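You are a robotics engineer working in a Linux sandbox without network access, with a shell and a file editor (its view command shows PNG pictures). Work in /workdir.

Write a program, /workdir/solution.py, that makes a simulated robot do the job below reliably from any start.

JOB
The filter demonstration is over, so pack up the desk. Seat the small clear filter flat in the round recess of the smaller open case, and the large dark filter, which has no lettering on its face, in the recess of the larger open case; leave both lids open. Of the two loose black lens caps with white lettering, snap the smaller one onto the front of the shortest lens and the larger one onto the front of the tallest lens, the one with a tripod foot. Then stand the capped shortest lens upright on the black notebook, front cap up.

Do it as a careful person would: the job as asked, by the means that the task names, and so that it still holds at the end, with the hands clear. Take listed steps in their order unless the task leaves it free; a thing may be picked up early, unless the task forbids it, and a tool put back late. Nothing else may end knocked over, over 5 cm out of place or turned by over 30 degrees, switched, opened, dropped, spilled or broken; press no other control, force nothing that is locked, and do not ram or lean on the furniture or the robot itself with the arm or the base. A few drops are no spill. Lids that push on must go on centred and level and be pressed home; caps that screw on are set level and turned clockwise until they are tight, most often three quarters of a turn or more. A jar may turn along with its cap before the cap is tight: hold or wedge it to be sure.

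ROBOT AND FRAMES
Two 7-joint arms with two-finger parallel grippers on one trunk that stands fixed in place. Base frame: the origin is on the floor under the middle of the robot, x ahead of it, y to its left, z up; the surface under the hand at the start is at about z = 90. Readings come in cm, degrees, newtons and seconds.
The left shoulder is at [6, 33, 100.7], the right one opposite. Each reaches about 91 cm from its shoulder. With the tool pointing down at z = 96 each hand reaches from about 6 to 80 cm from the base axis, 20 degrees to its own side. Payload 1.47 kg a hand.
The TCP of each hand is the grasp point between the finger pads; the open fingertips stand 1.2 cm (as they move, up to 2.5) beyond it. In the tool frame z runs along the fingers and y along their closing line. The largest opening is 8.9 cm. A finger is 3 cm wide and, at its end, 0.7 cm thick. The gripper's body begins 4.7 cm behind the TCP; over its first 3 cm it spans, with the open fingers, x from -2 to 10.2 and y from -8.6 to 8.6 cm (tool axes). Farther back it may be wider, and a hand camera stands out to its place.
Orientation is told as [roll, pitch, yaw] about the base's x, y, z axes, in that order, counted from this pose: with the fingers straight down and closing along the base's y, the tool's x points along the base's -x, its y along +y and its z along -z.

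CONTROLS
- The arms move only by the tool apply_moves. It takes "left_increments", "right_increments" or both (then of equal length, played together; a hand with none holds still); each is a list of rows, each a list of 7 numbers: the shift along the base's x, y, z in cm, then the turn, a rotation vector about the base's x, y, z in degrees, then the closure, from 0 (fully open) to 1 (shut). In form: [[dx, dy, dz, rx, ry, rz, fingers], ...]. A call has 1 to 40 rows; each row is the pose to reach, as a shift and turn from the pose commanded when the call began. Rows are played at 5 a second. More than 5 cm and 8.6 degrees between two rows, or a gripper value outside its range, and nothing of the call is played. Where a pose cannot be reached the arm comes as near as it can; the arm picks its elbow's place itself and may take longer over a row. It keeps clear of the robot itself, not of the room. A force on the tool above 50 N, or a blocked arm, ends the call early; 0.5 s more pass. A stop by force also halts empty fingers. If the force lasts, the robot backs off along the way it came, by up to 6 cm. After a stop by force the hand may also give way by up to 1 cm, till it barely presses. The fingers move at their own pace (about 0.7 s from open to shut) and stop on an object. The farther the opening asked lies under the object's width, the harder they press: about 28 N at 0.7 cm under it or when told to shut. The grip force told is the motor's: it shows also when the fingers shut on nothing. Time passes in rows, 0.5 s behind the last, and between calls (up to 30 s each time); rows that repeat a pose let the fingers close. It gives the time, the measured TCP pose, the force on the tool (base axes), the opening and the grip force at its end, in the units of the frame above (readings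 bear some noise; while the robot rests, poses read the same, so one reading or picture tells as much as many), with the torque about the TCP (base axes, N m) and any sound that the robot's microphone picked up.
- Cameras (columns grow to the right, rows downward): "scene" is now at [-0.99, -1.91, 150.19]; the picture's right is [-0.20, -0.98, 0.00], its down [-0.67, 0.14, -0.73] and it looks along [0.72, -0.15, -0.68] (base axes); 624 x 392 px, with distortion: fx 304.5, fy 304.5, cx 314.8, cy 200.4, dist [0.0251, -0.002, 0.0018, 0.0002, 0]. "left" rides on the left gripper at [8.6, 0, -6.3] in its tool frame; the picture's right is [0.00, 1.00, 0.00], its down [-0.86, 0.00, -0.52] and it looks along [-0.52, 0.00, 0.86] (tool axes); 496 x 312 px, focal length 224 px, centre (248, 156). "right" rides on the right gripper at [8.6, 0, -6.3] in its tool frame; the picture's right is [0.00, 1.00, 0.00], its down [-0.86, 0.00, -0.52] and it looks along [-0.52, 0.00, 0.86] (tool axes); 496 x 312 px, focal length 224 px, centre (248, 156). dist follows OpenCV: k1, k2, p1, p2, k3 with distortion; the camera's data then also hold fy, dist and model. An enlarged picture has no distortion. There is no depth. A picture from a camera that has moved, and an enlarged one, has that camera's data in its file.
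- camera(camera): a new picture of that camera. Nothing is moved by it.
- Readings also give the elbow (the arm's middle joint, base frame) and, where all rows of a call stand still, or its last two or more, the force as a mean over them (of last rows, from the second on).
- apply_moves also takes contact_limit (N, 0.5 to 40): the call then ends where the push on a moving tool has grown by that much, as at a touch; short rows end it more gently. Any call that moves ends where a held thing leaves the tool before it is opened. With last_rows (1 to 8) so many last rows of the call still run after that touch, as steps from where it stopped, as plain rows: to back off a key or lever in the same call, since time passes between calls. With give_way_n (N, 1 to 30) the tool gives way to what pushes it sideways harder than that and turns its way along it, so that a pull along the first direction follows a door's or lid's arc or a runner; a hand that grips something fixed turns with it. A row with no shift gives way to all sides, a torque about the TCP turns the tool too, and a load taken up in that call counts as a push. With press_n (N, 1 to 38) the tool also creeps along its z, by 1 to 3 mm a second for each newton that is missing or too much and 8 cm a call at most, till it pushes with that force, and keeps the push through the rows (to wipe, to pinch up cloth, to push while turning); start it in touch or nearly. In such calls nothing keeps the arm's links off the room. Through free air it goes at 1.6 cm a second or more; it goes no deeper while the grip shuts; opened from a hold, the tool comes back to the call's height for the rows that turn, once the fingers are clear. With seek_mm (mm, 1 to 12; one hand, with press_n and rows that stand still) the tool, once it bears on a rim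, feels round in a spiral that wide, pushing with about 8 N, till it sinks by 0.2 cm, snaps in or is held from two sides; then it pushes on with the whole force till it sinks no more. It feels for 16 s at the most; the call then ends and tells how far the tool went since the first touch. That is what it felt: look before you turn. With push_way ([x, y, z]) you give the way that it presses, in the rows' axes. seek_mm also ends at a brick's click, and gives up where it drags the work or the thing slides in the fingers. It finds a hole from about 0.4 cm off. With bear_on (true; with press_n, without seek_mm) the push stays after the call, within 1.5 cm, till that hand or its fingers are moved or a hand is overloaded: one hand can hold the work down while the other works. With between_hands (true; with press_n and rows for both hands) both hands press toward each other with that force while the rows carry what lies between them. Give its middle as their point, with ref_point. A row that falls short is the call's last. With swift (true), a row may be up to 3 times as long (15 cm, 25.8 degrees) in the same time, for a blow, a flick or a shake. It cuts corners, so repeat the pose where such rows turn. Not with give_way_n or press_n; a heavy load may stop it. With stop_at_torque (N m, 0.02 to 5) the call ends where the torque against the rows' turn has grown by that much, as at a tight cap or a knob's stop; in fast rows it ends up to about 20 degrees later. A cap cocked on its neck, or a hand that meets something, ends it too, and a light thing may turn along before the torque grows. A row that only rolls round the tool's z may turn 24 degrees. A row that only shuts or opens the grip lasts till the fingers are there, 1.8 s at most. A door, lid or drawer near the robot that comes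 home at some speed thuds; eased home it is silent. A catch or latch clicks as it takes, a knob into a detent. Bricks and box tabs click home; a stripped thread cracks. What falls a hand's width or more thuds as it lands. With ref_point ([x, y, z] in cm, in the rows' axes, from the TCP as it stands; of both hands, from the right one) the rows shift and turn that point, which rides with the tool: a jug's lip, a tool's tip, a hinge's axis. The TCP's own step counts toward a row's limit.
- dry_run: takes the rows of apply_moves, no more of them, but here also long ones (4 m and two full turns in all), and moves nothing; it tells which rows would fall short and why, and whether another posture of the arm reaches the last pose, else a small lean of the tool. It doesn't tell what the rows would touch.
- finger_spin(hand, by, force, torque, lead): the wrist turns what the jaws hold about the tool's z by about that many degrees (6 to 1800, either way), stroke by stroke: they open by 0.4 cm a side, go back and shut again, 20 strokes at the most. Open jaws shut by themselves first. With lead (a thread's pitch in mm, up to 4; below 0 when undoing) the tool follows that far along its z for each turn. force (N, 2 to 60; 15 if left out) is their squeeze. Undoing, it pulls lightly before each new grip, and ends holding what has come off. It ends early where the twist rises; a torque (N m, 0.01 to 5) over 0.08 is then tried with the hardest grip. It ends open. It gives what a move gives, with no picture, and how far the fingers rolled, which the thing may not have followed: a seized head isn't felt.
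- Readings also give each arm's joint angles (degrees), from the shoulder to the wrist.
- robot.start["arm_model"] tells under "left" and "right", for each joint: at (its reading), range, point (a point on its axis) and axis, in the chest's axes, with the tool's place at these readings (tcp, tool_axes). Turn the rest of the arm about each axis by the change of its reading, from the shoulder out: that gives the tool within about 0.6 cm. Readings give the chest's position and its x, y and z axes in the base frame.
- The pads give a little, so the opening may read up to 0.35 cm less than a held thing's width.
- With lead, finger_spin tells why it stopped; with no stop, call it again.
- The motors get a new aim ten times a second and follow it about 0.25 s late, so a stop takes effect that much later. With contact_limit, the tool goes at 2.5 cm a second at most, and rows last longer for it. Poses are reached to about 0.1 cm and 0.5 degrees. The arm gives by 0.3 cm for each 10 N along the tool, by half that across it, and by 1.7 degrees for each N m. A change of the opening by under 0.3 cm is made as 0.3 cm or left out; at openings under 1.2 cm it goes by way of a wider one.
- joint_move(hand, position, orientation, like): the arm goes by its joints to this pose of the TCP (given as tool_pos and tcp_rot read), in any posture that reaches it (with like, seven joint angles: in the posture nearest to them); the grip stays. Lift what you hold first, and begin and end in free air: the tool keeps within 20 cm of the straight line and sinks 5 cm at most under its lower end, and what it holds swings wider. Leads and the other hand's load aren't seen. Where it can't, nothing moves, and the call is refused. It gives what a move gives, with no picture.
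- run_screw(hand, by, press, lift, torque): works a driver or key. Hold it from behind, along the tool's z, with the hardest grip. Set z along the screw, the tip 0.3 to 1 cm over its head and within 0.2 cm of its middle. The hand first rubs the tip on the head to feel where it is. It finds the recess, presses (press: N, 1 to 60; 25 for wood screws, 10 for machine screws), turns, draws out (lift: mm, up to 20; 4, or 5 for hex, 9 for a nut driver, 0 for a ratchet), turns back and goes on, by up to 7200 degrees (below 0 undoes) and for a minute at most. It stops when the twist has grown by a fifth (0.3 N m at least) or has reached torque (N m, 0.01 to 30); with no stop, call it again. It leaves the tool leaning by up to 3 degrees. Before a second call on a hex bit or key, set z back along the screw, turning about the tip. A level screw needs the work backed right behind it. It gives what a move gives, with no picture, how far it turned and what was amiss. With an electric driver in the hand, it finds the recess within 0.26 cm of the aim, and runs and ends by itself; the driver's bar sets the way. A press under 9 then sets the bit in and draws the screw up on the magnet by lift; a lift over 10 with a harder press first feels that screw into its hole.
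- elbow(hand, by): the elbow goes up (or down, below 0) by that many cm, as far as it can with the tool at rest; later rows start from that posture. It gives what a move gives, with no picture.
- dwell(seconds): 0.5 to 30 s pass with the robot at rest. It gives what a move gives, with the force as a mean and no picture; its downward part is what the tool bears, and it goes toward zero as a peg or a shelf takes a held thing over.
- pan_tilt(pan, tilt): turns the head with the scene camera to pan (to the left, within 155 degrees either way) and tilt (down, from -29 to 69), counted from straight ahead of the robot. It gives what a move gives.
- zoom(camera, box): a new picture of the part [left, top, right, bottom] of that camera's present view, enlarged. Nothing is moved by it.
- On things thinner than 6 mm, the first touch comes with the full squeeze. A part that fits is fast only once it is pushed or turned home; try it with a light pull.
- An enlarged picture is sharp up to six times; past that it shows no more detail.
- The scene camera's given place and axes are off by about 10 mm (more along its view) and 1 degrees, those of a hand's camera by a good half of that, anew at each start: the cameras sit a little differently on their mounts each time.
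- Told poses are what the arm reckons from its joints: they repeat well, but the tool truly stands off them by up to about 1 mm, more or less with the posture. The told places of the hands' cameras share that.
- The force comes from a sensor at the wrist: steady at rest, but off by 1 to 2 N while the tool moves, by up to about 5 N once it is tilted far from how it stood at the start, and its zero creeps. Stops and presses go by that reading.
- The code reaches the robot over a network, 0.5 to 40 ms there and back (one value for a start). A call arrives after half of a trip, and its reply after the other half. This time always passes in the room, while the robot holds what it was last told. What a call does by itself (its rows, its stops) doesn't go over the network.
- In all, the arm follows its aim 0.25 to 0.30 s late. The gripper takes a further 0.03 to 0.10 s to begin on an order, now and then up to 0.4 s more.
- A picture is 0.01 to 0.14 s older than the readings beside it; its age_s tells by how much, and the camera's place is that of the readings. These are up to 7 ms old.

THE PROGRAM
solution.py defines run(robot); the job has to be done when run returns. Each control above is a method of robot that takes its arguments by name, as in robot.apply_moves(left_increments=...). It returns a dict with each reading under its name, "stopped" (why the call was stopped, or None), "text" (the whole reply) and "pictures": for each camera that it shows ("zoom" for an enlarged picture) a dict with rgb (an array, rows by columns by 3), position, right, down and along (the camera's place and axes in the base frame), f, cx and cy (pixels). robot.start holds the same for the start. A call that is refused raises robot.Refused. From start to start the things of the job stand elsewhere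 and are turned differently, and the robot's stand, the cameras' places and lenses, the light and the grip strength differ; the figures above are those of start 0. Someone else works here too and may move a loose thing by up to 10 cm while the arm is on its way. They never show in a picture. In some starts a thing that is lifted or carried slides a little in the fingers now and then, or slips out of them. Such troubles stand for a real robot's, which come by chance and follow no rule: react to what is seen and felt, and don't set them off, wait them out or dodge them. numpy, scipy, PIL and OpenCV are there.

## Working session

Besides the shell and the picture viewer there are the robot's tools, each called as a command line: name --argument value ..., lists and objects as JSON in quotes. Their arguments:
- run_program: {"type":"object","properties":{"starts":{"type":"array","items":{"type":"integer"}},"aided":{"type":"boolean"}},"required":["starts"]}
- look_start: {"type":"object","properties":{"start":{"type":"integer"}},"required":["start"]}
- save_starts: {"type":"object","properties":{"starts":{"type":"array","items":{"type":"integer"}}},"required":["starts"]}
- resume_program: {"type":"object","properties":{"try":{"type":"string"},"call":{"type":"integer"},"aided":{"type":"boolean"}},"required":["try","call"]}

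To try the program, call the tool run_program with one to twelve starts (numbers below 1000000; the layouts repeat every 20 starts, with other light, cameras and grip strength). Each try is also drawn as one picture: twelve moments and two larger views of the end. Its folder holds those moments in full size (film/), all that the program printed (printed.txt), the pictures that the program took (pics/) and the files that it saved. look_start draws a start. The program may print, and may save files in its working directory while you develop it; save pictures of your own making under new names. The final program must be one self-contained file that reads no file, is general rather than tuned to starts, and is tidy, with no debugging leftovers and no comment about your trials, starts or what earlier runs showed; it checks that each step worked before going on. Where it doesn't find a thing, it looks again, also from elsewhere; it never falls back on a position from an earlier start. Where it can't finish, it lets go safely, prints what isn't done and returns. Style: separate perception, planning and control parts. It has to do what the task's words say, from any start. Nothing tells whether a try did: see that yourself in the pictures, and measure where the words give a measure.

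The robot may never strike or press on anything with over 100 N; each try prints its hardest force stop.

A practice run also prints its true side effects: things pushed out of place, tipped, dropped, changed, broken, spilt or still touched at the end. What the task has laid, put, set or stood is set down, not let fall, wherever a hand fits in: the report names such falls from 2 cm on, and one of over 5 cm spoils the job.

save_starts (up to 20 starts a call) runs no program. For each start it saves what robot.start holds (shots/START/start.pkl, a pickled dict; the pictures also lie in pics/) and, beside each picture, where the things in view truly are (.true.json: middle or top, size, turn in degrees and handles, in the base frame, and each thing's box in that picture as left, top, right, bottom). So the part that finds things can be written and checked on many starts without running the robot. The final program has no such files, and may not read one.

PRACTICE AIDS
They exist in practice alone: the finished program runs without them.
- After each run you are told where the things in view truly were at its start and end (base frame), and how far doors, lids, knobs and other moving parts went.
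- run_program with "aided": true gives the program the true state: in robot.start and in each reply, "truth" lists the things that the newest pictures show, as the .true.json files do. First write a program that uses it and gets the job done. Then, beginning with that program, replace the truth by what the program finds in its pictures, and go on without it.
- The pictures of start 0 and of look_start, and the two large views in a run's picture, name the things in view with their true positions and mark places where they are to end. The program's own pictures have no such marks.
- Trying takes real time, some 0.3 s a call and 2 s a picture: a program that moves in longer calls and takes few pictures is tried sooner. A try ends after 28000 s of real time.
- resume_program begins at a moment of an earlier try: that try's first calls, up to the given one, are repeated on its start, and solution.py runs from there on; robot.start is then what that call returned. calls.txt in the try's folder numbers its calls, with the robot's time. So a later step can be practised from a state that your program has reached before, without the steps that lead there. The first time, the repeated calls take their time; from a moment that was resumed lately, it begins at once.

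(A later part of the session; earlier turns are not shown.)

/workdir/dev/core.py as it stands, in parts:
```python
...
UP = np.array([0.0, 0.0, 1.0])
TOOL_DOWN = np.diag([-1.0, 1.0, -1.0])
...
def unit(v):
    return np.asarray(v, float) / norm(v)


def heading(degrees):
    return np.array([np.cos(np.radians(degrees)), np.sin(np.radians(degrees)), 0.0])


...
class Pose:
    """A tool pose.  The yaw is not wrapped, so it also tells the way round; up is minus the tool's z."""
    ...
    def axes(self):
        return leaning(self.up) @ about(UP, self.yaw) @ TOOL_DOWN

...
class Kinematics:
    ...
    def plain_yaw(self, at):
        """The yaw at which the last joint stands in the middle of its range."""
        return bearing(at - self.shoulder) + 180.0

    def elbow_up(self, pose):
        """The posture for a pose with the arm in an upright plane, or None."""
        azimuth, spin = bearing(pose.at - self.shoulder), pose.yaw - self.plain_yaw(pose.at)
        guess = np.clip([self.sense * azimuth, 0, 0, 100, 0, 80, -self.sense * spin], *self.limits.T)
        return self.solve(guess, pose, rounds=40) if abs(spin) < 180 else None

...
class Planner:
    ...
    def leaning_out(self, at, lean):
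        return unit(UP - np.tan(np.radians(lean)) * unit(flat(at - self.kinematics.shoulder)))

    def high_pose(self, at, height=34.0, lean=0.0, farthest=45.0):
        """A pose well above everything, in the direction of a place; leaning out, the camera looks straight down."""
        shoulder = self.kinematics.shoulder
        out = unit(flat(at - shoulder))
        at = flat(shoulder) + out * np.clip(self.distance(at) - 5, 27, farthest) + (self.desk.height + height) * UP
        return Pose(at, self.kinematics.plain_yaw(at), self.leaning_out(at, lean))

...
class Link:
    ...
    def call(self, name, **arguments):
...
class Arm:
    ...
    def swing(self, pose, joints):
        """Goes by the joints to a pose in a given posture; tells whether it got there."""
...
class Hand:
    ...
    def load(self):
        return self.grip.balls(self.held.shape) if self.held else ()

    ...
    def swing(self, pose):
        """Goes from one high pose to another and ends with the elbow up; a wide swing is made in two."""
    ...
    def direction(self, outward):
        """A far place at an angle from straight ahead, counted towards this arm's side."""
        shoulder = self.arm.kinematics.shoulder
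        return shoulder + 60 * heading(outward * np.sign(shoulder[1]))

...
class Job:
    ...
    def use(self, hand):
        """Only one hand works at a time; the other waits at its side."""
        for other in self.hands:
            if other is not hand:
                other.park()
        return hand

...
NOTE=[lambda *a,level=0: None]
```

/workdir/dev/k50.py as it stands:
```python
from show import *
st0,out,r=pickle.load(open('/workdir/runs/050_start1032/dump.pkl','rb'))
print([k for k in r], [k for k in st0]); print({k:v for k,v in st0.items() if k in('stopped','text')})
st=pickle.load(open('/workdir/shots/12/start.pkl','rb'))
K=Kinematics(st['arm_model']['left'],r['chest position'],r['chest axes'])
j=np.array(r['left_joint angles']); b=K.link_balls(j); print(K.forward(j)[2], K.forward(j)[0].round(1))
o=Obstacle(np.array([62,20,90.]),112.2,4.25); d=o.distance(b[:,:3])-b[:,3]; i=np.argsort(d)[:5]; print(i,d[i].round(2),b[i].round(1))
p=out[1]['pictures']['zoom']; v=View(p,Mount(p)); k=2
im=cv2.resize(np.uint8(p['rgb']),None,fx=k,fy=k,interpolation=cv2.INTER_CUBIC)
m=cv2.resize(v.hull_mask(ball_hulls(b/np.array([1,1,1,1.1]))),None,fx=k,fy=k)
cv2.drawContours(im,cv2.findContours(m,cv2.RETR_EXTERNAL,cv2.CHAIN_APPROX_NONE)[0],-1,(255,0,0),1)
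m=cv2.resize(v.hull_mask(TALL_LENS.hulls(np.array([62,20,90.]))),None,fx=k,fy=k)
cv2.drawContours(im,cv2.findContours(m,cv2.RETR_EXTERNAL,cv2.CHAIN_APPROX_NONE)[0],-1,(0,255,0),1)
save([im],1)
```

```bash
cd /workdir && cat src/b2_things.py
```

```text
# ======================================================================================
# Perception: the things of the job, and finding them in a picture
# ======================================================================================

@dataclass(eq=False)
class Thing:
    """A thing and its place: the middle of its underside (of a case: of the recess's floor).

    The yaw points to a case's lid, along the notebook or to a lens's tripod foot, for which all pictures vote.
    The doubt is how far the place may be off, slid how far the robot has pushed the thing, and the host what
    it has been put on.  A thing that fell from the fingers may lie on anything, till it is seen to lie flat
    on the desk again.
    """
    name: str
    kind: str
    shape: Shape
    half: tuple = (0.0, 0.0)
    at: np.ndarray = None
    up: np.ndarray = field(default_factory=UP.copy)
    yaw: float = 0.0
    foot_votes: np.ndarray = field(default_factory=lambda: np.zeros(len(FOOT_YAWS)))
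    doubt: float = np.inf
    slid: np.ndarray = field(default_factory=lambda: np.zeros(3))
    held: bool = False
    lost: bool = False
    fell_from: np.ndarray = None
    face_down: bool = False
    host: "Thing" = None

    @property
    def found(self):
        return self.at is not None and not self.lost

    @property
    def fallen(self):
        return self.fell_from is not None

    @property
    def rest_height(self):
        return RECESS_FLOOR if self.kind == "case" else 0.0

    @property
    def width(self):
        return 2 * self.shape.radius

    @property
    def top(self):
        return self.at + self.shape.height * self.up

    def turn_over(self):
        self.face_down = not self.face_down
        self.shape = Shape([(self.shape.height - z, radius) for z, radius in self.shape.corners[::-1]])

    def offset(self, x, y, z=0.0):
        return self.at + about(UP, self.yaw) @ [x, y, z]

    def box(self, x, y, z):
        return np.array([self.offset(*corner) for corner in product(x, y, z)])

    def hulls(self, grown=0.0):
        """What it hides in a picture, as sets of points."""
        a, b = np.add(self.half, grown)
        if self.kind in ("case", "book"):
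            return [self.box((-a, a), (-b, b), (0, self.shape.height))]
        hulls = self.shape.hulls(self.at, self.up, grown)
        if self.shape is TALL_LENS:
            hulls += [self.box((0, 7.8), (-1.1, 1.1), (6.2, 7.9)), self.box((7.1, 7.9), (-1.7, 1.7), (6.2, 14.1))]
        return hulls


RECESS_FLOOR, CASE_WALL = 0.32, 0.38
CAP_SKIRT, CAP_HEIGHT = 0.28, 0.45
RIM, LETTERING = 0.4, 0.06
FOOT_YAWS, FOOT_KNOWN = np.arange(0, 360, 3.0), 0.6
SHORT_LENS = Shape([(0, 3.17), (1.4, 3.2), (2.7, 3.5), (4.3, 3.62), (4.3, 3.68), (5.5, 3.67), (5.5, 3.48), (6.0, 3.48),
                    (6.0, 3.2), (6.3, 3.2)])
MIDDLE_LENS = Shape([(0, 3.2), (1.4, 3.3), (4, 4.1), (12.5, 4.2)])
TALL_LENS = Shape([(0, 3.12), (1.4, 3.3), (3.5, 3.5), (4, 3.78), (6, 3.8), (6.5, 4.16), (15, 4.22), (18, 4.3),
                   (21, 4.33), (21, 4.21), (22.2, 4.21)])


def filter_shape(radius, height):
    return Shape([(0, radius - 0.09), (0.2, radius - 0.09), (0.2, radius), (height, radius)])


def cap_shape(radius):
    return Shape([(0, radius - 0.21), (CAP_SKIRT, radius - 0.21), (CAP_SKIRT, radius), (0.63, radius),
                  (0.73, radius - 0.08)])


def recess_shape(radius):
    return Shape([(0, radius), (0.25, radius)], hollow=True)


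def desk_things():
    """The things, in the order in which they are best told from one another."""
    return [Thing("notebook", "book", Shape([(0, 13), (1.3, 13)]), half=(10.5, 7.75)),
            Thing("tall lens", "lens", TALL_LENS),
            Thing("spare lens", "lens", MIDDLE_LENS),
            Thing("large case", "case", recess_shape(4.04), half=(4.85, 4.5)),
            Thing("small case", "case", recess_shape(3.09), half=(3.9, 3.55)),
            Thing("short lens", "lens", SHORT_LENS),
            Thing("large cap", "cap", cap_shape(3.96)),
            Thing("dark filter", "dark filter", filter_shape(3.935, 0.72)),
            Thing("small cap", "cap", cap_shape(3.01)),
            Thing("clear filter", "clear filter", filter_shape(2.99, 0.67))]


def ramp(values, zero, one):
    return np.clip((values - zero) / (one - zero), 0, 1)


def mean_seen(values, least=0.5):
    """The mean over the last axis of what is not NaN; NaN where too little is left."""
    seen = np.isfinite(values).sum(-1)
    return np.where(seen >= max(1, least * values.shape[-1]), np.nansum(values, -1) / np.maximum(seen, 1), np.nan)


@dataclass(frozen=True)
class Match:
    """A thing as a picture seems to show it, and whether all of it is in the picture."""
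    quality: float
    guess: Thing
    whole: bool


class Search:
    """Scores places on the desk for each kind of thing, by how dark, white or wooden a picture is around them."""

    def __init__(self, view, desk_height):
        self.view, self.desk_height = view, desk_height
        red, green, blue = np.moveaxis(cv2.GaussianBlur(view.rgb, (0, 0), 0.6), -1, 0)
        wood = (red - blue > 0.17 * (red + blue)) & (green > 0.7 * red) & (red > 50) & (view.covered == 0)
        self.desk = np.zeros(red.shape, np.uint8)
        self.maps = {name: np.full(red.shape, np.nan, np.float32) for name in ("light", "dark", "white", "wood")}
        if wood.mean() < 0.03:
            return
        wood &= red > 0.5 * np.median(red[wood])
        _, patches, sizes, _ = cv2.connectedComponentsWithStats(cv2.erode(np.uint8(wood), np.ones((3, 3))))
        large = np.flatnonzero(sizes[1:, -1] > 0.1 * sizes[1:, -1].max(initial=0)) + 1
        if len(large):
            cv2.fillConvexPoly(self.desk, cv2.convexHull(cv2.findNonZero(np.uint8(np.isin(patches, large)))), 1)
        nearby = [cv2.resize(cv2.GaussianBlur(cv2.resize(np.float32(part), (62, 39), interpolation=cv2.INTER_AREA),
                                              (0, 0), 3), view.size) for part in (red * wood, wood)]
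        level = red * (nearby[1] + 0.01) / (nearby[0] + 0.01 * np.median(red[wood]))
        bluish = (blue + 4) / (red + 8) / np.median(blue[wood] / red[wood])
        grey = ramp(bluish, 1.3, 1.65)
        dark = np.maximum(ramp(level, 0.45, 0.3), grey * ramp(level, 0.65, 0.5))
        white = grey * ramp(level, 0.5, 0.65)
        wall = ramp(bluish, 2.8, 3.4) * (self.desk == 0)
        hidden = np.where(view.covered > 0, np.nan, 0)
        maps = dict(light=np.log(red + green + 20), dark=dark * (1 - wall), white=white, wood=1 - dark - white)
        self.maps = {name: np.float32(values + hidden) for name, values in maps.items()}
        self.maps["light"][self.desk == 0] = self.maps["wood"][self.desk == 0] = np.nan

    def leave_out(self, thing, grown=0.2):
        """What a known thing takes up in the picture no longer counts for or against any other."""
        taken = self.view.hull_mask(thing.hulls(grown)) > 0
        for values in self.maps.values():
            values[taken] = np.nan

    def read(self, name, points):
        if not len(points):
            return np.zeros(points.shape[:-1])
        return self.view.sample(self.maps[name], self.view.project(points))

    def places(self, step, near=None, within=None):
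        """A grid of the places on the desk that are in the picture."""
        middle, within = (np.array([45.0, 0.0]), 90.0) if within is None else (near, within)
        ticks = np.arange(-within, within + step / 2, step)
        x, y = np.meshgrid(middle[0] + ticks, middle[1] + ticks)
        grid = np.stack([x, y, np.full_like(x, self.desk_height)], -1)
        inside = (self.view.sample(self.desk, self.view.project(grid), 0) > 0) & (self.view.depth(grid) > 3)
        return grid[inside & (np.hypot(x - middle[0], y - middle[1]) <= within)]

    def ring(self, name, places, radius, z, count=24):
        return self.read(name, places[:, None] + radius * heading_ring(count) + z * UP)

    def step_across(self, lighter, darker):
        return mean_seen(np.clip((np.minimum.reduce(lighter) - np.minimum.reduce(darker)) / 0.6, -0.5, 1), 0.45)

    def score_disc(self, thing, places):
        r = thing.shape.radius
        outside = np.maximum(*(self.ring("light", places, r + 0.55, z) for z in (0.0, 0.8)))
        edge = self.step_across([outside], [self.ring("light", places, r - 0.45, 0.4)])
        face = np.hstack([self.ring("wood", places, share * r, 0.4, 12) for share in (0.45, 0.75)])
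        return edge * (1 - mean_seen(face))

    def score_hoop(self, thing, places):
        r = thing.shape.radius
        edge = self.step_across([self.ring("light", places, r + gap, 0.35) for gap in (-1.2, 0.8)],
                                [self.ring("light", places, r + gap, 0.35) for gap in (-0.35, -0.1, 0.1)])
        return edge if thing.fallen else edge * np.sqrt(mean_seen(self.ring("wood", places, r + 1.0, 0.2), 0.3))

    def score_case(self, thing, places):
        r = thing.shape.radius
        edge = self.step_across([self.ring("light", places, r - 0.55, 0.4)],
                                [self.ring("light", places, r + gap, 0.5) for gap in (0.05, 0.3)])
        corners = np.sort(np.nan_to_num(self.ring("dark", places, 1.25 * r, 0.4), nan=0.5))[:, -6:].mean(1)
        return edge * (1 - mean_seen(self.ring("wood", places, 0.6 * r, 0.4))) * corners

    def score_lens(self, thing, places):
        """The inside of the expected silhouette should be dark, and wood should lie all round it."""
        view, shape = self.view, thing.shape
        away = places - view.at
        away[:, 2] = 0
        away /= np.linalg.norm(away, axis=1, keepdims=True) + 1e-9
        sideways = np.cross(UP, away)

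        def read(name, grown):
            heights = np.linspace(0.12, 0.88, 6) * shape.height
            spots = [(side, z) for z in heights for side in (-90, 90)]
            spots += [(a, shape.height - 0.5) for a in range(-75, 76, 25)] + [(a, 0.5) for a in range(120, 241, 30)]
            angle, z = np.radians([a for a, _ in spots])[:, None], np.array([z for _, z in spots])
            points = places[:, None] + z[:, None] * UP + (np.interp(z, *shape.corners.T)[:, None] + grown) * (
                np.cos(angle) * away[:, None] + np.sin(angle) * sideways[:, None])
            values = self.read(name, points)
            if grown > 0:
                for height, radius in shape.corners[[len(shape.corners) // 2, -1]]:
                    level = view.at + (points - view.at) * ((self.desk_height + height - view.at[2])
                                                            / (points[..., 2:] - view.at[2]))
                    values[np.linalg.norm((level - places[:, None])[..., :2], axis=-1) < radius + 0.3] = np.nan
            return values

        inside = mean_seen(np.hstack([read("dark", -0.8), read("dark", -2.2)]), 0.7)
        return ramp(inside, 0.4, 1) * ramp(mean_seen(read("wood", 0.9), 0.3), 0.3, 1)

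    def score_book(self, thing, places, yaw, shown=0.6):
        def read(name, grown, z):
            (a, b), ticks = np.add(thing.half, grown), np.linspace(-0.85, 0.85, 6)
            spots = [spot for t in ticks for side in (-1, 1) for spot in ((a * t, b * side, z), (a * side, b * t, z))]
            return mean_seen(self.read(name, places[:, None] + np.array(spots) @ about(UP, yaw).T), shown)

        return (1 - read("wood", -0.7, 0.7)) * (1 - read("wood", -4.0, 1.3)) * read("wood", 1.2, 0.7)

    def candidates(self, thing, near=None, within=None):
        """The best few places for a thing, as (score, place, yaw), best first."""
        places = self.places(dict(book=1.5, lens=0.8).get(thing.kind, 0.4), near, within)
        if thing.kind == "clear filter":
            rings = [self.ring("light", places, radius, 0.35, 12) for radius in (1.7, 2.85, 4.0)]
            places = places[self.step_across(rings[::2], rings[1:2]) > 0.1]
        else:
            places = places[mean_seen(self.ring("wood", places, 1.8, 0.4, 6), 0.3) < 0.45]
        yaws = np.arange(0, 180, 7.5) if thing.kind == "book" else [0.0]
        scores = np.array([self.score(thing, places, yaw) for yaw in yaws]).reshape(len(yaws), -1)
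        found = []
        while len(found) < 4 and scores.max(initial=0) > 0.2:
            turn, place = np.unravel_index(scores.argmax(), scores.shape)
            found.append(self.sharpen(thing, places[place], yaws[turn]))
            scores[:, np.linalg.norm(places - places[place], axis=1) < thing.shape.radius] = 0
        return sorted(found, key=lambda candidate: -candidate[0])

    def score(self, thing, places, yaw):
        if thing.kind == "book":
            return np.nan_to_num(self.score_book(thing, places, yaw))
        method = {"lens": self.score_lens, "case": self.score_case, "clear filter": self.score_hoop}
        return np.nan_to_num(method.get(thing.kind, self.score_disc)(thing, places))

    def sharpen(self, thing, place, yaw):
        """The middle of the plateau of scores around a candidate."""
        ticks = np.linspace(-1, 1, 9) * dict(book=1.6, lens=1.0).get(thing.kind, 0.5)
        places = place + np.array([(x, y, 0) for x in ticks for y in ticks])
        yaws = yaw + (np.linspace(-6, 6, 7) if thing.kind == "book" else np.zeros(1))
        scores = np.array([self.score(thing, places, turn) for turn in yaws])
        weights = np.maximum(scores - 0.95 * scores.max(), 0) + 1e-12
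        weights /= weights.sum()
        return float(scores.max()), weights.sum(0) @ places + thing.rest_height * UP, float(weights.sum(1) @ yaws)

    def match(self, thing, within, least=None):
        """The best match for a thing near its place or, wholly in the picture, anywhere; or None."""
        least = least or (0.6 if thing.shape is TALL_LENS else 0.7)
        for score, at, yaw in self.candidates(thing, thing.at, within):
            guess = replace(thing, at=at, up=UP, yaw=yaw if thing.kind == "book" else thing.yaw)
            whole = self.view.shows(np.vstack(guess.hulls()))
            if score >= least and (whole or within) and (support := self.outline_support(guess, least)):
                return Match(score * support, guess, whole)
        return None

    def outline_support(self, guess, least):
        """How well a round thing's outline fits, or 0 if that or its lettering is wrong; moves the guess onto it."""
        view = self.view
        if guess.kind == "book":
            return 0.8
        found = fit(guess.shape, [view], guess.at, height=0.5, reaches=(0.9, 0.5, 0.3))
        if guess.shape is TALL_LENS and found.support < 0.6:
            wider = fit(guess.shape, [view], guess.at, height=0.5, reaches=(2.0, 0.9, 0.5, 0.3))
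            found = wider if wider.support > 0.6 else found
        if found.seen < 0.45 or found.support < least - (0.25 if guess.kind == "lens" else 0.1):
            return 0.0
        if guess.kind == "dark filter" or guess.kind == "cap" and not (guess.fallen or guess.face_down):
            if (lettering(view, replace(guess, at=found.at)) > LETTERING) != (guess.kind == "cap"):
                return 0.0
        lift = guess.shape.height * UP
        guess.at = view.on_plane(view.project(found.at + lift), guess.top[2]) - lift
        return found.support

    def lid_direction(self, case):
        """The dark tray has four corners, and the lid beside it bears a white label."""
        (a, b), yaws = case.half, np.arange(0, 360, 2.0)
        turns = np.array([about(UP, yaw) for yaw in yaws])

        def read(name, spots):
            points = case.at + np.einsum("tij,pj->tpi", turns, spots)
            return np.nan_to_num(self.read(name, points), nan=0.4).mean(1)

        corners = [(x * (a - back), y * (b - side), 0.1) for x in (-1, 1) for y in (-1, 1)
                   for back, side in ((0.7, 0.7), (0.7, 1.3), (1.3, 0.7))]
        label = [(x * a, y * b, 0.3) for x in (1.3, 1.8, 2.3, 2.8) for y in (-0.7, -0.3, 0.1)]
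        clear = [(x * a, y * b, 0.3) for x in (1.3, 2.0, 2.8) for y in (-1.15, 0.55)]
        scores = read("dark", corners) + read("white", label) - 0.5 * read("white", clear)
        return float(yaws[gaussian_filter1d(scores, 1.5, mode="wrap").argmax()])

    def foot_votes(self, lens):
        """For each direction, whether a lens's tripod foot shows there (1), is hidden (0) or is not there (-1)."""
        barrel = self.view.hull_mask(lens.shape.hulls(lens.at, UP, 0.4)) > 0
        dark = np.where(barrel, np.nan, self.maps["dark"]).astype(np.float32)
        foot = [(7.5, y, z) for y in (-1.1, 0, 1.1) for z in (7, 9, 11, 13)]
        foot += [(x, y, 7.1) for x in (5, 5.8, 6.6) for y in (-0.5, 0.5)]
        points = lens.at + np.einsum("tij,pj->tpi", np.array([about(UP, yaw) for yaw in FOOT_YAWS]), foot)
        values = self.view.sample(dark, self.view.project(points))
        return gaussian_filter1d(np.nan_to_num(2 * values - 1).mean(1), 1.0, mode="wrap")


def light_strokes(view, disc, extent=0.75):
    """A grid in the plane of a disc's face, in radii, and what stands out as thin and light at its points."""
    x, y = np.meshgrid(*[np.arange(-extent, extent + 0.01, 0.01875)] * 2)
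    grid = np.dstack([x, y, 0 * x])
    pixels = view.project(disc.top + disc.shape.radius * grid @ leaning(disc.up).T)
    light = cv2.GaussianBlur(np.log(view.sample(view.rgb, pixels, 999.0).sum(-1) + 30), (0, 0), 1.0)
    return grid, cv2.morphologyEx(light, cv2.MORPH_TOPHAT, cv2.getStructuringElement(cv2.MORPH_ELLIPSE, (17, 17)))


def lettering(view, disc):
    """How much a light line of text stands out across the middle of a dark disc."""
    (grid, strokes), best = light_strokes(view, disc), 0.0
    for angle in range(0, 180, 10):
        along, across = grid @ heading(angle), np.abs(grid @ heading(angle + 90))
        band = [strokes[(across < 0.15) & (abs(along - part) < 0.09)].mean() for part in (-0.3, -0.15, 0.15, 0.3)]
        beside = strokes[(abs(across - 0.45) < 0.075) & (abs(along) < 0.45)].mean()
        best = max(best, float(min(band) - beside))
    return best


def centred_on_text(view, cap):
    """How much a cap's face shows text and nothing around it, and its place with the text in the middle."""
    for _ in range(4):
        grid, strokes = light_strokes(view, cap)
        spread = np.linalg.norm(grid, axis=-1)
        text = np.maximum(strokes[spread < 0.6] - strokes[spread < 0.6].max() / 3, 0) + 1e-9
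        cap = replace(cap, at=cap.at + cap.shape.radius * text @ grid[spread < 0.6] / text.sum())
    return lettering(view, cap) - 2 * strokes[(spread > 0.6) & (spread < 0.75)].mean(), cap.at


def lettered_place(views, cap, within):
    """Where all pictures show a cap's lettering, near a guess and as high as that; or None.

    It has to be plainer than what the glass of an open lens mirrors."""
    reach = within / cap.shape.radius
    grids, maps = zip(*(light_strokes(view, cap, reach + 0.75) for view in views))
    strokes = np.min([cv2.GaussianBlur(values, (0, 0), 13) for values in maps], axis=0)
    peaks = (strokes == maximum_filter(strokes, 21)) & (np.linalg.norm(grids[0], axis=-1) < reach)
    best, place = 1.8 * LETTERING, None
    for peak in grids[0][peaks][np.argsort(-strokes[peaks])[:12]]:
        guess = replace(cap, at=cap.at + cap.shape.radius * peak)
        merits, places = zip(*(centred_on_text(view, guess) for view in views))
        note("lettered", np.round(merits, 2), np.round(places, 1).tolist(), level=1)
        if min(merits) > best and norm(np.ptp(places, axis=0)) < 1.0:
            best, place = min(merits), np.mean(places, axis=0)
    return place


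def darkened_place(views, disc, within, others):
    """Where a disc near a guess is dark all over and accounts for most darkness that no other thing does; or None."""
    radius = disc.shape.radius
    x, y = np.meshgrid(*[np.arange(-within - radius, within + radius, 0.06)] * 2)
    grid, spread, evidence = (disc.at + disc.top) / 2 + np.dstack([x, y, 0 * x]), np.hypot(x, y), []
    for view in views:
        explained = np.zeros_like(view.covered)
        for other in others:
            if other.kind != "clear filter":
                hole = other.shape.mask(view, other.at) if other.kind == "case" else 0
                explained |= view.hull_mask(other.hulls()) > hole
        red = cv2.GaussianBlur(view.rgb[..., 0], (0, 0), 0.6)
        dark = (2 * ramp(red / np.percentile(red, 80), 0.38, 0.24) - 1) * (view.covered == 0)
        evidence.append(view.sample(np.float32(np.where(explained, np.minimum(dark, 0), dark)), view.project(grid), 0))
    opaque = np.float32((spread < radius) & (spread > (radius - RIM) * (disc.kind == "clear filter")))
    scores = cv2.filter2D(np.mean(evidence, axis=0), -1, opaque / opaque.sum()) * (spread < within)
    note("darkened", float(scores.max()), grid[scores == scores.max()][0].round(2), level=1)
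    if scores.max() < 0.12:
        return None
    return flat(grid[scores > scores.max() - 0.02].mean(0)) + disc.at[2] * UP


class Desk:
    """What is known of the things on the desk."""
    FARTHEST_MOVE = 15.0
    PARTLY_SEEN = 3.5

    def __init__(self):
        self.height, self.felt, self.things, self.search, self.seen = 90.0, False, desk_things(), None, []

    def __getitem__(self, name):
        return next(thing for thing in self.things if thing.name == name)

    def present(self, *without):
        return [t for t in self.things if t.at is not None and not t.held and all(t.name != o.name for o in without)]

    def standing(self, *without):
        return [t for t in self.present(*without) if not t.host]

    def set_height(self, height):
        note("desk height", height)
        for thing in self.present():
            thing.at = thing.at + (height - self.height) * UP
        self.height, self.felt = height, True

    def lose(self, thing, place):
        """Notes that a thing has fallen from a place, or may have."""
        thing.fell_from, thing.at, thing.up = place, flat(place) + self.height * UP, UP
        thing.held, thing.host, thing.lost, thing.doubt = False, None, True, 2.0

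    def filled(self, thing):
        return any(other.host is thing for other in self.things)

    def take_in(self, view, doubt):
        """Confirms known things in a wide picture, then looks in what is left for the unknown and the moved."""
        search, open_questions, self.seen = Search(view, self.height), [], []
        for thing in self.things:
            if thing.fallen and thing.shape.low and (match := self.match_fallen(thing, view)):
                self.adopt(search, thing, match, doubt)
        for thing in self.things:
            if thing.held or thing in self.seen or (thing.host and thing.kind != "lens"):
                continue
            if thing.host or (thing.kind == "case" and self.filled(thing)):
                search.leave_out(thing)
            elif thing.at is not None and (match := search.match(thing, min(thing.doubt + doubt + 0.8, 5.0), 0.45)):
                self.adopt(search, thing, match, doubt)
            else:
                open_questions.append(thing)
        while matches := [(match, thing) for thing in open_questions if thing not in self.seen
                          if (match := search.match(thing, self.FARTHEST_MOVE if thing.found else None))]:
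            match, thing = max(matches, key=lambda pair: pair[0].quality)
            self.adopt(search, thing, match, doubt)
        for thing in open_questions:
            if thing.found and thing not in self.seen:
                search.leave_out(thing, min(thing.doubt + doubt, 1.0))
        self.search = search

    def match_fallen(self, thing, view):
        """Looks for a cap or filter near where it fell, also on the cases and the notebook."""
        search = Search(view, self.height)
        for other in self.present(thing):
            if other.kind not in ("case", "book"):
                search.leave_out(other)
        match = search.match(thing, self.FARTHEST_MOVE if thing.lost else thing.doubt + 2.0, 0.5)
        lenses = [other for other in self.present() if other.kind == "lens" and other.found]
        return match if match and all(norm(flat(match.guess.at - lens.at)) > 5 for lens in lenses) else None

    def adopt(self, search, thing, match, doubt):
        """Takes over where a picture shows a thing, unless its place is known better."""
        guess, calibrated = match.guess, doubt < 1
        doubt = doubt if match.whole else max(doubt, self.PARTLY_SEEN)
        moved = not thing.found or norm(flat(guess.at - thing.at)) > thing.doubt + doubt + 0.8
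        if moved or doubt <= thing.doubt:
            thing.at, thing.up, thing.yaw, thing.doubt = guess.at, UP, guess.yaw, doubt
            if thing.kind == "case":
                thing.yaw = search.lid_direction(thing)
        if thing.shape is TALL_LENS:
            votes = search.foot_votes(thing) if calibrated else 0.5 * search.foot_votes(guess)
            thing.foot_votes = votes if moved else thing.foot_votes + votes
            thing.yaw = float(FOOT_YAWS[thing.foot_votes.argmax()])
            note("foot", thing.yaw, thing.foot_votes.max(), FOOT_YAWS[votes.argmax()], votes.max(), level=1)
        search.leave_out(replace(guess, yaw=thing.yaw))
        self.seen.append(thing)
        thing.lost = False
        note("seen", thing.name, round(match.quality, 2), guess.at.round(2), round(thing.yaw), "MOVED" * moved, level=1 - moved)

    def lies_flat(self, thing):
        return thing.at[2] - self.height - thing.rest_height < 0.17

    def recognise(self, thing, view, settle=True):
        """Whether a close picture shows a thing about where it should be; if so, it is put where it shows."""
        freedom = (0.1, 0.05) if thing.kind == "lens" and settle and not thing.fallen else (0.5, 4.0)
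        found = fit(thing.shape, [view], thing.at, thing.up, *freedom, (min(thing.doubt, 1.5) + 0.6, 0.6, 0.3, 0.15))
        note("recognise", thing.name, found.at.round(2), round(found.support, 2), round(found.seen, 2), level=1)
        if found.support < 0.5 or found.seen < 0.4:
            return False
        if settle:
            thing.at, thing.up, thing.doubt = found.at, found.up, min(thing.doubt, 0.5)
        return True

    def fix_mount(self, thing, views, mount):
        """Fits a camera's mount to its pictures of one thing, but for its place along the tool."""
        found = fit(thing.shape, views, thing.at, UP, 0.02, 5.0 if thing.kind == "case" else 0.05,
                    (1.4, 0.9, 0.5, 0.3, 0.12, 0.08), mount)
        note("mount", mount.error.round(3), thing, found)
        if found.support < 0.6:
            mount.error = np.zeros(6)
            return False
        thing.at, thing.up, thing.doubt = found.at, found.up, 0.4
        return True

    def fix_mount_height(self, thing, views, mount):
        """Fits a camera's place along the tool to its pictures of a thing that lies flat."""
        found = fit(thing.shape, views, thing.at, UP, 1.0, reaches=(0.9, 0.5, 0.3, 0.12, 0.08))
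        note("mount height", thing, found)
        if found.support > 0.5:
            mount.error[:3] += (self.height + thing.rest_height - found.at[2]) * UP @ views[0].told_axes
        return found.support > 0.5

    def fix_pose(self, thing, views):
        """Fits place, height and tilt to close pictures from several sides, which also show a fallen cap's side."""
        if thing.kind == "cap" and thing.fallen:
            if (max(lettering(view, thing) for view in views) < LETTERING) != thing.face_down:
                thing.turn_over()
        found = max((fit(thing.shape, views, thing.at, thing.up, 0.5, 5.0, (first, first / 2, 0.12, 0.08))
                     for first in (0.6, 0.3)), key=lambda result: result.support)
        level = fit(thing.shape, views, flat(found.at) + (self.height + thing.rest_height) * UP)
        note("measured", thing, found, level)
        if tilt_of(found.up) < 7 if thing.kind == "lens" else self.lies_flat(replace(thing, at=found.at)):
            found = level
        if found.support < (0.4 if thing.fallen else 0.5):
            return False
        thing.at, thing.up, thing.doubt, thing.lost = found.at, found.up, 0.1, False
        return True

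    def fix_place(self, thing, view):
        """Sharpens a measured thing's place by one more picture, unless it is no longer there."""
        found = fit(thing.shape, [view], thing.at, thing.up, reaches=(0.4, 0.15, 0.08))
        note("confirmed", thing, found)
        if found.support < 0.5 or found.support * found.seen < 0.2 or norm(found.at - thing.at) > 0.4:
            return False
        thing.at = found.at
        return True

    def still_there(self, book, view):
        """Whether the part of the notebook that a picture shows is where it was."""
        score = Search(view, self.height).score_book(book, book.at[None], book.yaw, 0.2)[0]
        note("notebook there", score)
        return not score < 0.6

    def cluttered(self, points):
        """For each point, how far the last wide picture shows something unknown there, or no desk (0 to 1)."""
        pixels = self.search.view.project(points[None])
        dark = np.nan_to_num(self.search.view.sample(self.search.maps["dark"], pixels))
        return np.maximum(dark, self.search.view.sample(self.search.desk, pixels, 1) == 0)[0]
```

```bash
cd /workdir && cat dev/show.py dev/trace_run.py dev/merits.py; cd dev && python3 k50.py
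```

```text
import sys,glob,pickle; sys.path.insert(0,'/workdir/dev')
from trace_run import *
from sheet import sheet
def load(run): return pickle.load(open(glob.glob(f'/workdir/runs/{run}*/log.pkl')[0],'rb'))
def tool(l):
    h=l['cam']; ax=Rotation.from_euler('xyz',l['read'][h+'_tcp_rot'],degrees=True).as_matrix()@TOOL_DOWN
    up=-ax[:,2]; return Pose(np.array(l['read'][h+'_tool_pos']),bearing(leaning(up).T@-ax[:,0]),up),l['read'][h+'_finger_gap']
def mk(l,err=None):
    m=Mount(l['pic']); m.gains=l.get('gains',m.gains)
    if err is not None: m.error=np.array(err,float)
    v=View(l['pic'],m)
    if l['cam']!='scene': v.cover(finger_hulls(*tool(l)))
    return v
def overlay(v,shape,at,up=UP,reach=.2,k=2):
    im=cv2.resize((255*(v.rgb/255)**.7).astype(np.uint8),None,fx=k,fy=k,interpolation=cv2.INTER_CUBIC)
    e,_=trace(v,shape,at,up,reach)
    if len(e):
        m=shape.miss(*v.rays(e),at,up)
        for p,d in zip(e,m): cv2.circle(im,tuple(((p+.5)*k).astype(int)),2,(0,255,0) if abs(d)<.06 else (255,0,0) if d>0 else (0,0,255),-1)
    return im
def save(ims,cols=2):
    while len(ims)%cols: ims.append(0*ims[0])
    cv2.imwrite('/workdir/view/a.png',np.vstack([np.hstack(ims[i:i+cols]) for i in range(0,len(ims),cols)])[...,::-1])
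def known_desk(l,without=()):
    D=Desk()
    for t in D.things:
        x=l['T'].get(TN.get(t.name))
        if x and t.name not in without:
            c=np.array(x.get('top',x.get('centre')),float); t.at=flat(c)+(90+t.rest_height)*UP; t.doubt=.3
            t.yaw=x['yaw']-(90 if t.kind=='case' else 0)
    return D
def loud(): core.NOTE[0]=lambda *a,level=0: print(*[x.name if isinstance(x,Thing) else f'({x.at.round(2)} t{tilt_of(x.up):.1f} s{x.support:.2f} v{x.seen:.2f})' if isinstance(x,Fit) else x for x in a])
if __name__=='__main__':
    L=load(sys.argv[1]); idx=eval(sys.argv[2]); sheet([L[i-1]['pic']['rgb'][...,::-1] for i in idx],'/workdir/view/a.png',labels=[str(i) for i in idx],cols=3)
"""development runner: the program itself does not see the truth; the trace compares with it"""
import sys,time,pickle,traceback; sys.path.insert(0,'/workdir/dev')
import core
from core import *
from aid import Rec
TN={'notebook':'notebook','tall lens':'telephoto zoom lens','large case':'77mm polarizing filter case','small case':'58mm UV filter case','short lens':'standard prime lens','large cap':'telephoto zoom front cap','dark filter':'77mm polarizing filter','small cap':'standard prime front cap','clear filter':'58mm UV filter'}
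MID={'clear filter':.335,'dark filter':.22,'small cap':.39,'large cap':.39,'short lens':3.55}
def traced(robot,main=None,LEVEL=-1):
    rec=Rec(robot); full=open('trace.txt','w')
    def tr(n):
        t=rec.T.get(TN.get(n)); return None if t is None else (np.array(t.get('top',t.get('centre')),float),t)
    def hook(*a,level=0):
        out=[]; thing=None
        if a[0]=='true in hand':
            _,th,pose,g=a; t=tr(th.name); c=t[0].copy(); c[2]=(t[1]['foot_top_z'][0]+t[1]['foot_top_z'][1])/2 if 0 else c[2]
            a=('   true-grip',((c-(MID[th.name])*pose.axes@g.up-pose.at)@pose.axes-g.at).round(2),'tilt',t[1]['tilt'])
        for x in a:
            if isinstance(x,Thing):
                thing=x; out.append(x.name); rec.log[-1].setdefault('thing',x.name); t=tr(x.name)
                if t: out.append(f"[{t[0][0]} {t[0][1]} t{t[1].get('tilt')} z{t[1].get('foot_top_z',[0])[0]} y{t[1].get('yaw')}]")
            elif isinstance(x,Fit):
                t=tr(thing.name) if thing else None; e=x.at-(flat(t[0]) if t else 0)
                out.append(f'({e[0]:.2f},{e[1]:.2f},{e[2]:.2f} t{tilt_of(x.up):.1f} s{x.support:.2f} v{x.seen:.2f})')
            elif isinstance(x,Station): out.append(f'(merit {x.merit:.2f} yaw {x.pose.yaw:.0f} lean {tilt_of(x.pose.up):.0f})')
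            elif isinstance(x,Hand): pass
            elif isinstance(x,(float,np.floating)): out.append(f'{x:.2f}')
            else: out.append(str(x).replace('np.float64',''))
        line=f"{rec.last.get('time_s',0):.0f}s #{len(rec.log)} "+' '.join(out); print(line,file=full,flush=True)
        if level<=LEVEL: print(line[:150])
    ofit=core.fit; calls=[]
    def fit_(shape,views,at,up=UP,*a,**k):
        r=ofit(shape,views,at,up,*a,**k); return r
    oz=core.Camera.zoom
    def z(self,points=None):
        v=oz(self,points); rec.log[-1]['view']=v; rec.log[-1]['by']=[f.name for f in traceback.extract_stack()[-6:-1]]; return v
    core.Camera.zoom=z
    core.NOTE[0]=hook; t0=time.process_time()
    def full_run(r):
        J=core.Job(r); J.do(); J.head.zoom()
    try: (main or full_run)(rec)
    except Exception: print(traceback.format_exc()[-1500:])
    finally:
        print('cpu',round(time.process_time()-t0),'pics',len(rec.log))
        for l in rec.log:
            if 'view' in l: v=l.pop('view'); l['err']=v.mount.error; l['gains']=v.mount.gains; l['covered']=np.packbits(v.covered>0)
        rec.save()
        T=rec.T; o=[]
        for a,b in(('clear filter','small case'),('dark filter','large case'),('small cap','short lens'),('large cap','tall lens'),('short lens','notebook')):
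            try: f,k=T[TN[a]],T[TN[b]]; o.append(f"{a}: {(np.array(f['centre'])-k['centre']).round(1)} t{f['tilt']}/{k['tilt']} z{f['foot_top_z']}")
            except Exception: o.append(a+' ?')
        print('END',' | '.join(o),file=full,flush=True)
import re,glob,json
from show import *
from PIL import Image
def best(views,cap,within):
    reach = within / cap.shape.radius
    grids, maps = zip(*(light_strokes(view, cap, reach + 0.75) for view in views))
    strokes = np.min([cv2.GaussianBlur(values, (0, 0), 13) for values in maps], axis=0)
    peaks = (strokes == maximum_filter(strokes, 21)) & (np.linalg.norm(grids[0], axis=-1) < reach)
    out=[]
    for peak in grids[0][peaks][np.argsort(-strokes[peaks])[:12]]:
        guess = replace(cap, at=cap.at + cap.shape.radius * peak)
        merits, places = zip(*(centred_on_text(view, guess) for view in views))
        out.append((min(merits),max(merits),norm(np.ptp(places, axis=0))))
    return np.round(sorted([o for o in out if o[2]<1] or [(-9,-9,9)])[-1],3)
D=Desk()
for f in sorted(glob.glob('/workdir/runs/*/trace.txt')):
    L=None
    for line in open(f):
        m=re.match(r'\d+s #(\d+) on top (\w+ \w+) \[.*?\] (tall lens|short lens|notebook) (.*)',line)
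        if not m: continue
        L=L or pickle.load(open(f.replace('trace.txt','log.pkl'),'rb')); n=int(m[1]); views=[mk(l,l.get('err')) for l in L[n-2:n]]
        T=L[n-1]['T'][TN[m[3]]]; c=np.array(T['centre'],float)
        z={'tall lens':112.0,'short lens':96.05,'notebook':97.4}[m[3]]
        cap=replace(D['small cap' if m[2]=='short lens' else m[2]],at=flat(c)+z*UP)
        print(f.split('/')[-2],n,m[2],m[3],'None' if 'None' in m[4] else 'found',best(views,cap,D[m[3]].shape.radius))
fs=sorted(glob.glob('/workdir/runs/048_start226/pics/*zoom.png')); fs=[f for f in fs if 505<int(f.split('/')[-1][:3])<640]
print(json.load(open(fs[0][:-3]+'json')))
def pic(f):
    j=json.load(open(f[:-3]+'json')); j['rgb']=np.array(Image.open(f).convert('RGB')); return j
for a,b in zip(fs[::2],fs[1::2]):
    try:
        ps=[pic(a),pic(b)]; views=[View(p,Mount(ps[0])) for p in ps]
        print(a[-12:],best(views,replace(D['large cap'],at=np.array([52,20,112.])),4.33))
    except Exception as e: print(repr(e))
['stopped', 'text', 'time_s', 'left_tool_pos', 'left_tcp_rot', 'left_force', 'left_mean force', 'left_ft_torque', 'left_finger_gap', 'left_gripper_force', 'left_joint angles', 'left_elbow', 'right_tool_pos', 'right_tcp_rot', 'right_force', 'right_mean force', 'right_ft_torque', 'right_finger_gap', 'right_gripper_force', 'right_joint angles', 'right_elbow', 'the left forearm leant on something, up to 13 N', 'chest position', 'chest axes', 'head pan, tilt', 'truth', 'pictures'] ['stopped', 'text', 'time_s', 'left_tool_pos', 'left_tcp_rot', 'left_force', 'left_ft_torque', 'left_finger_gap', 'left_gripper_force', 'left_joint angles', 'left_elbow', 'right_tool_pos', 'right_tcp_rot', 'right_force', 'right_ft_torque', 'right_finger_gap', 'right_gripper_force', 'right_joint angles', 'right_elbow',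 "left joints allow a turn about the tool's z of", 'the left forearm leant on something, up to 12 N', 'chest position', 'chest axes', 'head pan, tilt', 'truth', 'pictures', 'arm_model']
{'stopped': None, 'text': "time_s: 593.5\nleft_tool_pos: [71.26, 3.9, 91.7]\nleft_tcp_rot: [-0.2, 8.4, 165.7]\nleft_force: [0.1, 0.6, 0.3]\nleft_ft_torque: [-0.07, 0.04, 0.01]\nleft_finger_gap: 8.89\nleft_gripper_force: 0.1\nleft_joint angles: [19.7, 48.4, 9.1, 56.8, -9.2, 67.2, 13.9]\nleft_elbow: [29.61, 23.71, 116.31]\nright_tool_pos: [8.62, -62.91, 125.98]\nright_tcp_rot: [0.0, 0.0, 95.2]\nright_force: [-0.4, -0.6, 0.2]\nright_ft_torque: [0.1, -0.05, 0.0]\nright_finger_gap: 8.89\nright_gripper_force: 0.1\nright_joint angles: [-85.2, -21.6, 0.2, 88.1, 0.0, 113.5, -0.2]\nright_elbow: [5.48, -27.09, 129.89]\nleft joints allow a turn about the tool's z of: [200.0, -170.0]\nthe left forearm leant on something, up to 12 N\nchest position: [-0.03, -0.03, 100.7]\nchest axes: [[1.0, 0.0, 0.0003], [0.0, 1.0, 0.0001], [-0.0003, -0.0001, 1.0]]\nhead pan, tilt: [-12.4, 42.6]"}
[71.22658703  3.80827025 91.69770272] [[  6.   33.  100.7]
 [  6.   33.  100.7]
 [ 26.6  25.6 120.2]
 [ 29.6  23.6 116.3]
 [ 61.1   8.3 115. ]
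 [ 61.1   8.3 115. ]
 [ 69.1   4.3 106.5]]
[ 7  4 10 13  6] [0.59 1.04 1.08 2.27 3.23] [[ 60.1  12.7 116.    4.4]
 [ 62.7  11.3 115.2   4.3]
 [ 57.4  14.1 116.7   4.5]
 [ 54.7  15.5 117.5   4.6]
 [ 58.4   9.6 115.8   4.4]]
```

View /workdir/view/a.png

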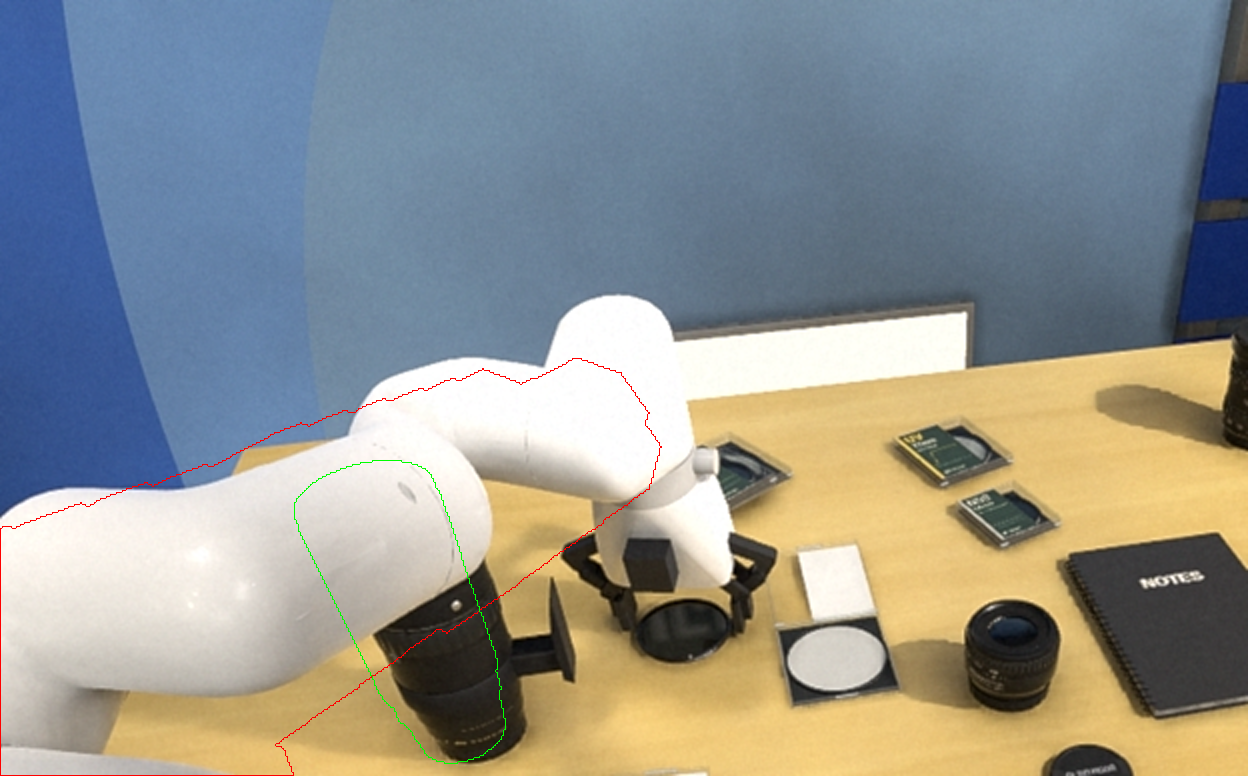

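```bash
cd /workdir && python3 -c "
import pickle,numpy as np
st=pickle.load(open('shots/12/start.pkl','rb'))
for s in('left','right'):
    m=st['arm_model'][s]
    for k in m: print(s,k,np.round(m[k],2).tolist())
"; cat solution.py; sed -n 1,213p src/b1_views.py | grep -n "def \|class "
```

```text
left at [35.42, -7.94, 0.21, 80.62, 0.03, 107.25, -144.39]
left range [[-175.0, 175.0], [-116.0, 118.0], [-175.0, 175.0], [-3.0, 181.0], [-175.0, 175.0], [-95.0, 178.0], [-175.0, 175.0]]
left point [[6.0, 33.0, 0.0], [6.0, 33.0, 0.0], [2.7, 35.35, 29.02], [6.93, 32.32, 29.74], [31.62, 14.61, 47.34], [31.62, 14.61, 47.34], [37.81, 10.17, 37.65]]
left axis [[0.0, 0.0, -1.0], [0.58, 0.82, 0.0], [0.11, -0.08, -0.99], [0.58, 0.81, 0.0], [-0.78, 0.56, -0.3], [0.58, 0.81, 0.0], [-0.0, 0.0, 1.0]]
import sys; sys.path.insert(0,'/workdir/dev')
import pickle, numpy as np
def run(robot):
    out=[]
    r=robot.zoom(camera='scene',box=[0,0,624,392]); out.append(r)
    r=robot.zoom(camera='scene',box=[80,30,400,231]); out.append(r)
    r=robot.dwell(seconds=0.5); print(r['text'][:900])
    pickle.dump((dict(robot.start),out,r),open('dump.pkl','wb'))
5:class Mount:
11:    def __init__(self, picture):
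18:class View:
21:    def __init__(self, picture, mount):
30:    def frame(self, error=None):
35:    def at(self):
38:    def depth(self, points):
42:    def project(self, points):
47:    def shows(self, points):
50:    def rays(self, pixels, error=None):
54:    def on_plane(self, pixels, z):
58:    def sample(self, image, pixels, outside=np.nan):
65:    def hull_mask(self, point_sets):
75:    def cover(self, point_sets):
80:def ball_hulls(balls):
86:def finger_hulls(pose, gap):
98:class Shape:
103:    def __init__(self, profile, hollow=False):
110:    def circles(self, at, up=UP, grown=0.0):
114:    def hulls(self, at, up=UP, grown=0.0):
118:    def mask(self, view, at, up=UP):
123:    def miss(self, origin, rays, at, up):
132:def heading_ring(count):
141:def trace(view, shape, at, up, reach):
177:class Fit:
185:def fit(shape, views, at, up=UP, height=0.02, tilt=0.05, reaches=(0.6, 0.3, 0.12, 0.08), mount=None):
191:    def pose(x):
194:    def misses(x):Traceback (most recent call last):
  File "<string>", line 6, in <module>
    for k in m: print(s,k,np.round(m[k],2).tolist())
                          ~~~~~~~~^^^^^^^^
    return _wrapfunc(a, 'round', decimals=decimals, out=out)
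    return _wrapit(obj, method, *args, **kwds)
    result = getattr(arr, method)(*args, **kwds)
numpy._core._exceptions._UFuncOutputCastingError: Cannot cast ufunc 'multiply' output from dtype('float64') to dtype('bool') with casting rule 'same_kind'
```

```bash
cd /workdir && python3 -c "
import pickle,numpy as np
st=pickle.load(open('shots/12/start.pkl','rb'))
m=st['arm_model']['right']
for k in ('at','range','point','axis'): print(k,np.round(m[k],2).tolist())
"
cat > solution.py <<'E'
import sys; sys.path.insert(0,'/workdir/dev')
import pickle, numpy as np
import core
from core import *
def run(robot):
    core.NOTE[0]=lambda *a,level=0: None
    J=Job(robot); out=[]
    def shot(cam,tag):
        r=J.link.call('zoom',camera=cam,box=[0,0,624,392] if cam=='scene' else [0,0,496,312])
        out.append((tag,cam,r['pictures']['zoom'],{k:v for k,v in J.link.reading.items() if k not in('pictures','truth','text')}))
    for me,other,s in((J.hands[0],J.hands[1],1),(J.hands[1],J.hands[0],-1)):
        me.parked=False
        J.use(me)
        K=me.arm.kinematics
        at=K.shoulder+52*heading(-12*s); at[2]=122
        p=Pose(at,K.plain_yaw(at)); me.swing(p)
        print(me.arm.joints)
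        J.link.call('pan_tilt',pan=35*s,tilt=12); shot('scene',me.side)
        # the other hand looks at it from the side and from below
        KO=other.arm.kinematics
        for at2,up,yaw in(((35,-20*s,135),(0,-s,0.05),180),((35,-16*s,124),(0,-s,-0.3),180)):
            g=Pose(np.array(at2,float),yaw,unit(up))
            ang=Rotation.from_matrix(g.axes@TOOL_DOWN).as_euler('xyz',degrees=True)
            try:
                J.link.call('joint_move',hand=other.side,position=[*map(float,g.at)],orientation=[*map(float,ang)])
                shot(other.side,me.side)
            except Trouble as e: print(e)
        other.arm.aim=other.arm.pose
        pp=other.planner.high_pose(other.direction(60),40.0,farthest=35.0)
        print(other.arm.swing(pp,KO.elbow_up(pp)))
        other.parked=True
        at=K.shoulder+45*heading(-55*s); at[2]=122
        p=Pose(at,K.plain_yaw(at)); me.swing(p)
        J.link.call('pan_tilt',pan=15*s,tilt=12); shot('scene',me.side)
        at=K.shoulder+64*heading(-10*s); at[2]=113
        J.desk.height=85
        p=Pose(at+9*UP,K.plain_yaw(at),me.planner.leaning_out(at,25)); me.swing(p)
        J.link.call('pan_tilt',pan=30*s,tilt=20); shot('scene',me.side)
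        J.desk.height=90
    pickle.dump((robot.start['arm_model'],out),open('dump.pkl','wb'))
E
```

```text
at [68.69, -26.4, -26.27, 93.27, -12.09, 110.18, -139.24]
range [[-175.0, 175.0], [-116.0, 118.0], [-175.0, 175.0], [-3.0, 181.0], [-175.0, 175.0], [-95.0, 178.0], [-175.0, 175.0]]
point [[6.0, -33.0, 0.0], [6.0, -33.0, 0.0], [1.27, -45.14, 26.25], [4.96, -42.05, 28.34], [28.42, -24.1, 47.33], [28.42, -24.1, 47.33], [34.2, -19.14, 37.64]]
axis [[0.0, 0.0, 1.0], [-0.93, 0.36, 0.0], [-0.16, -0.41, 0.9], [-0.69, 0.7, 0.2], [0.71, 0.61, 0.35], [-0.65, 0.76, 0.0], [0.0, 0.0, -1.0]]
```

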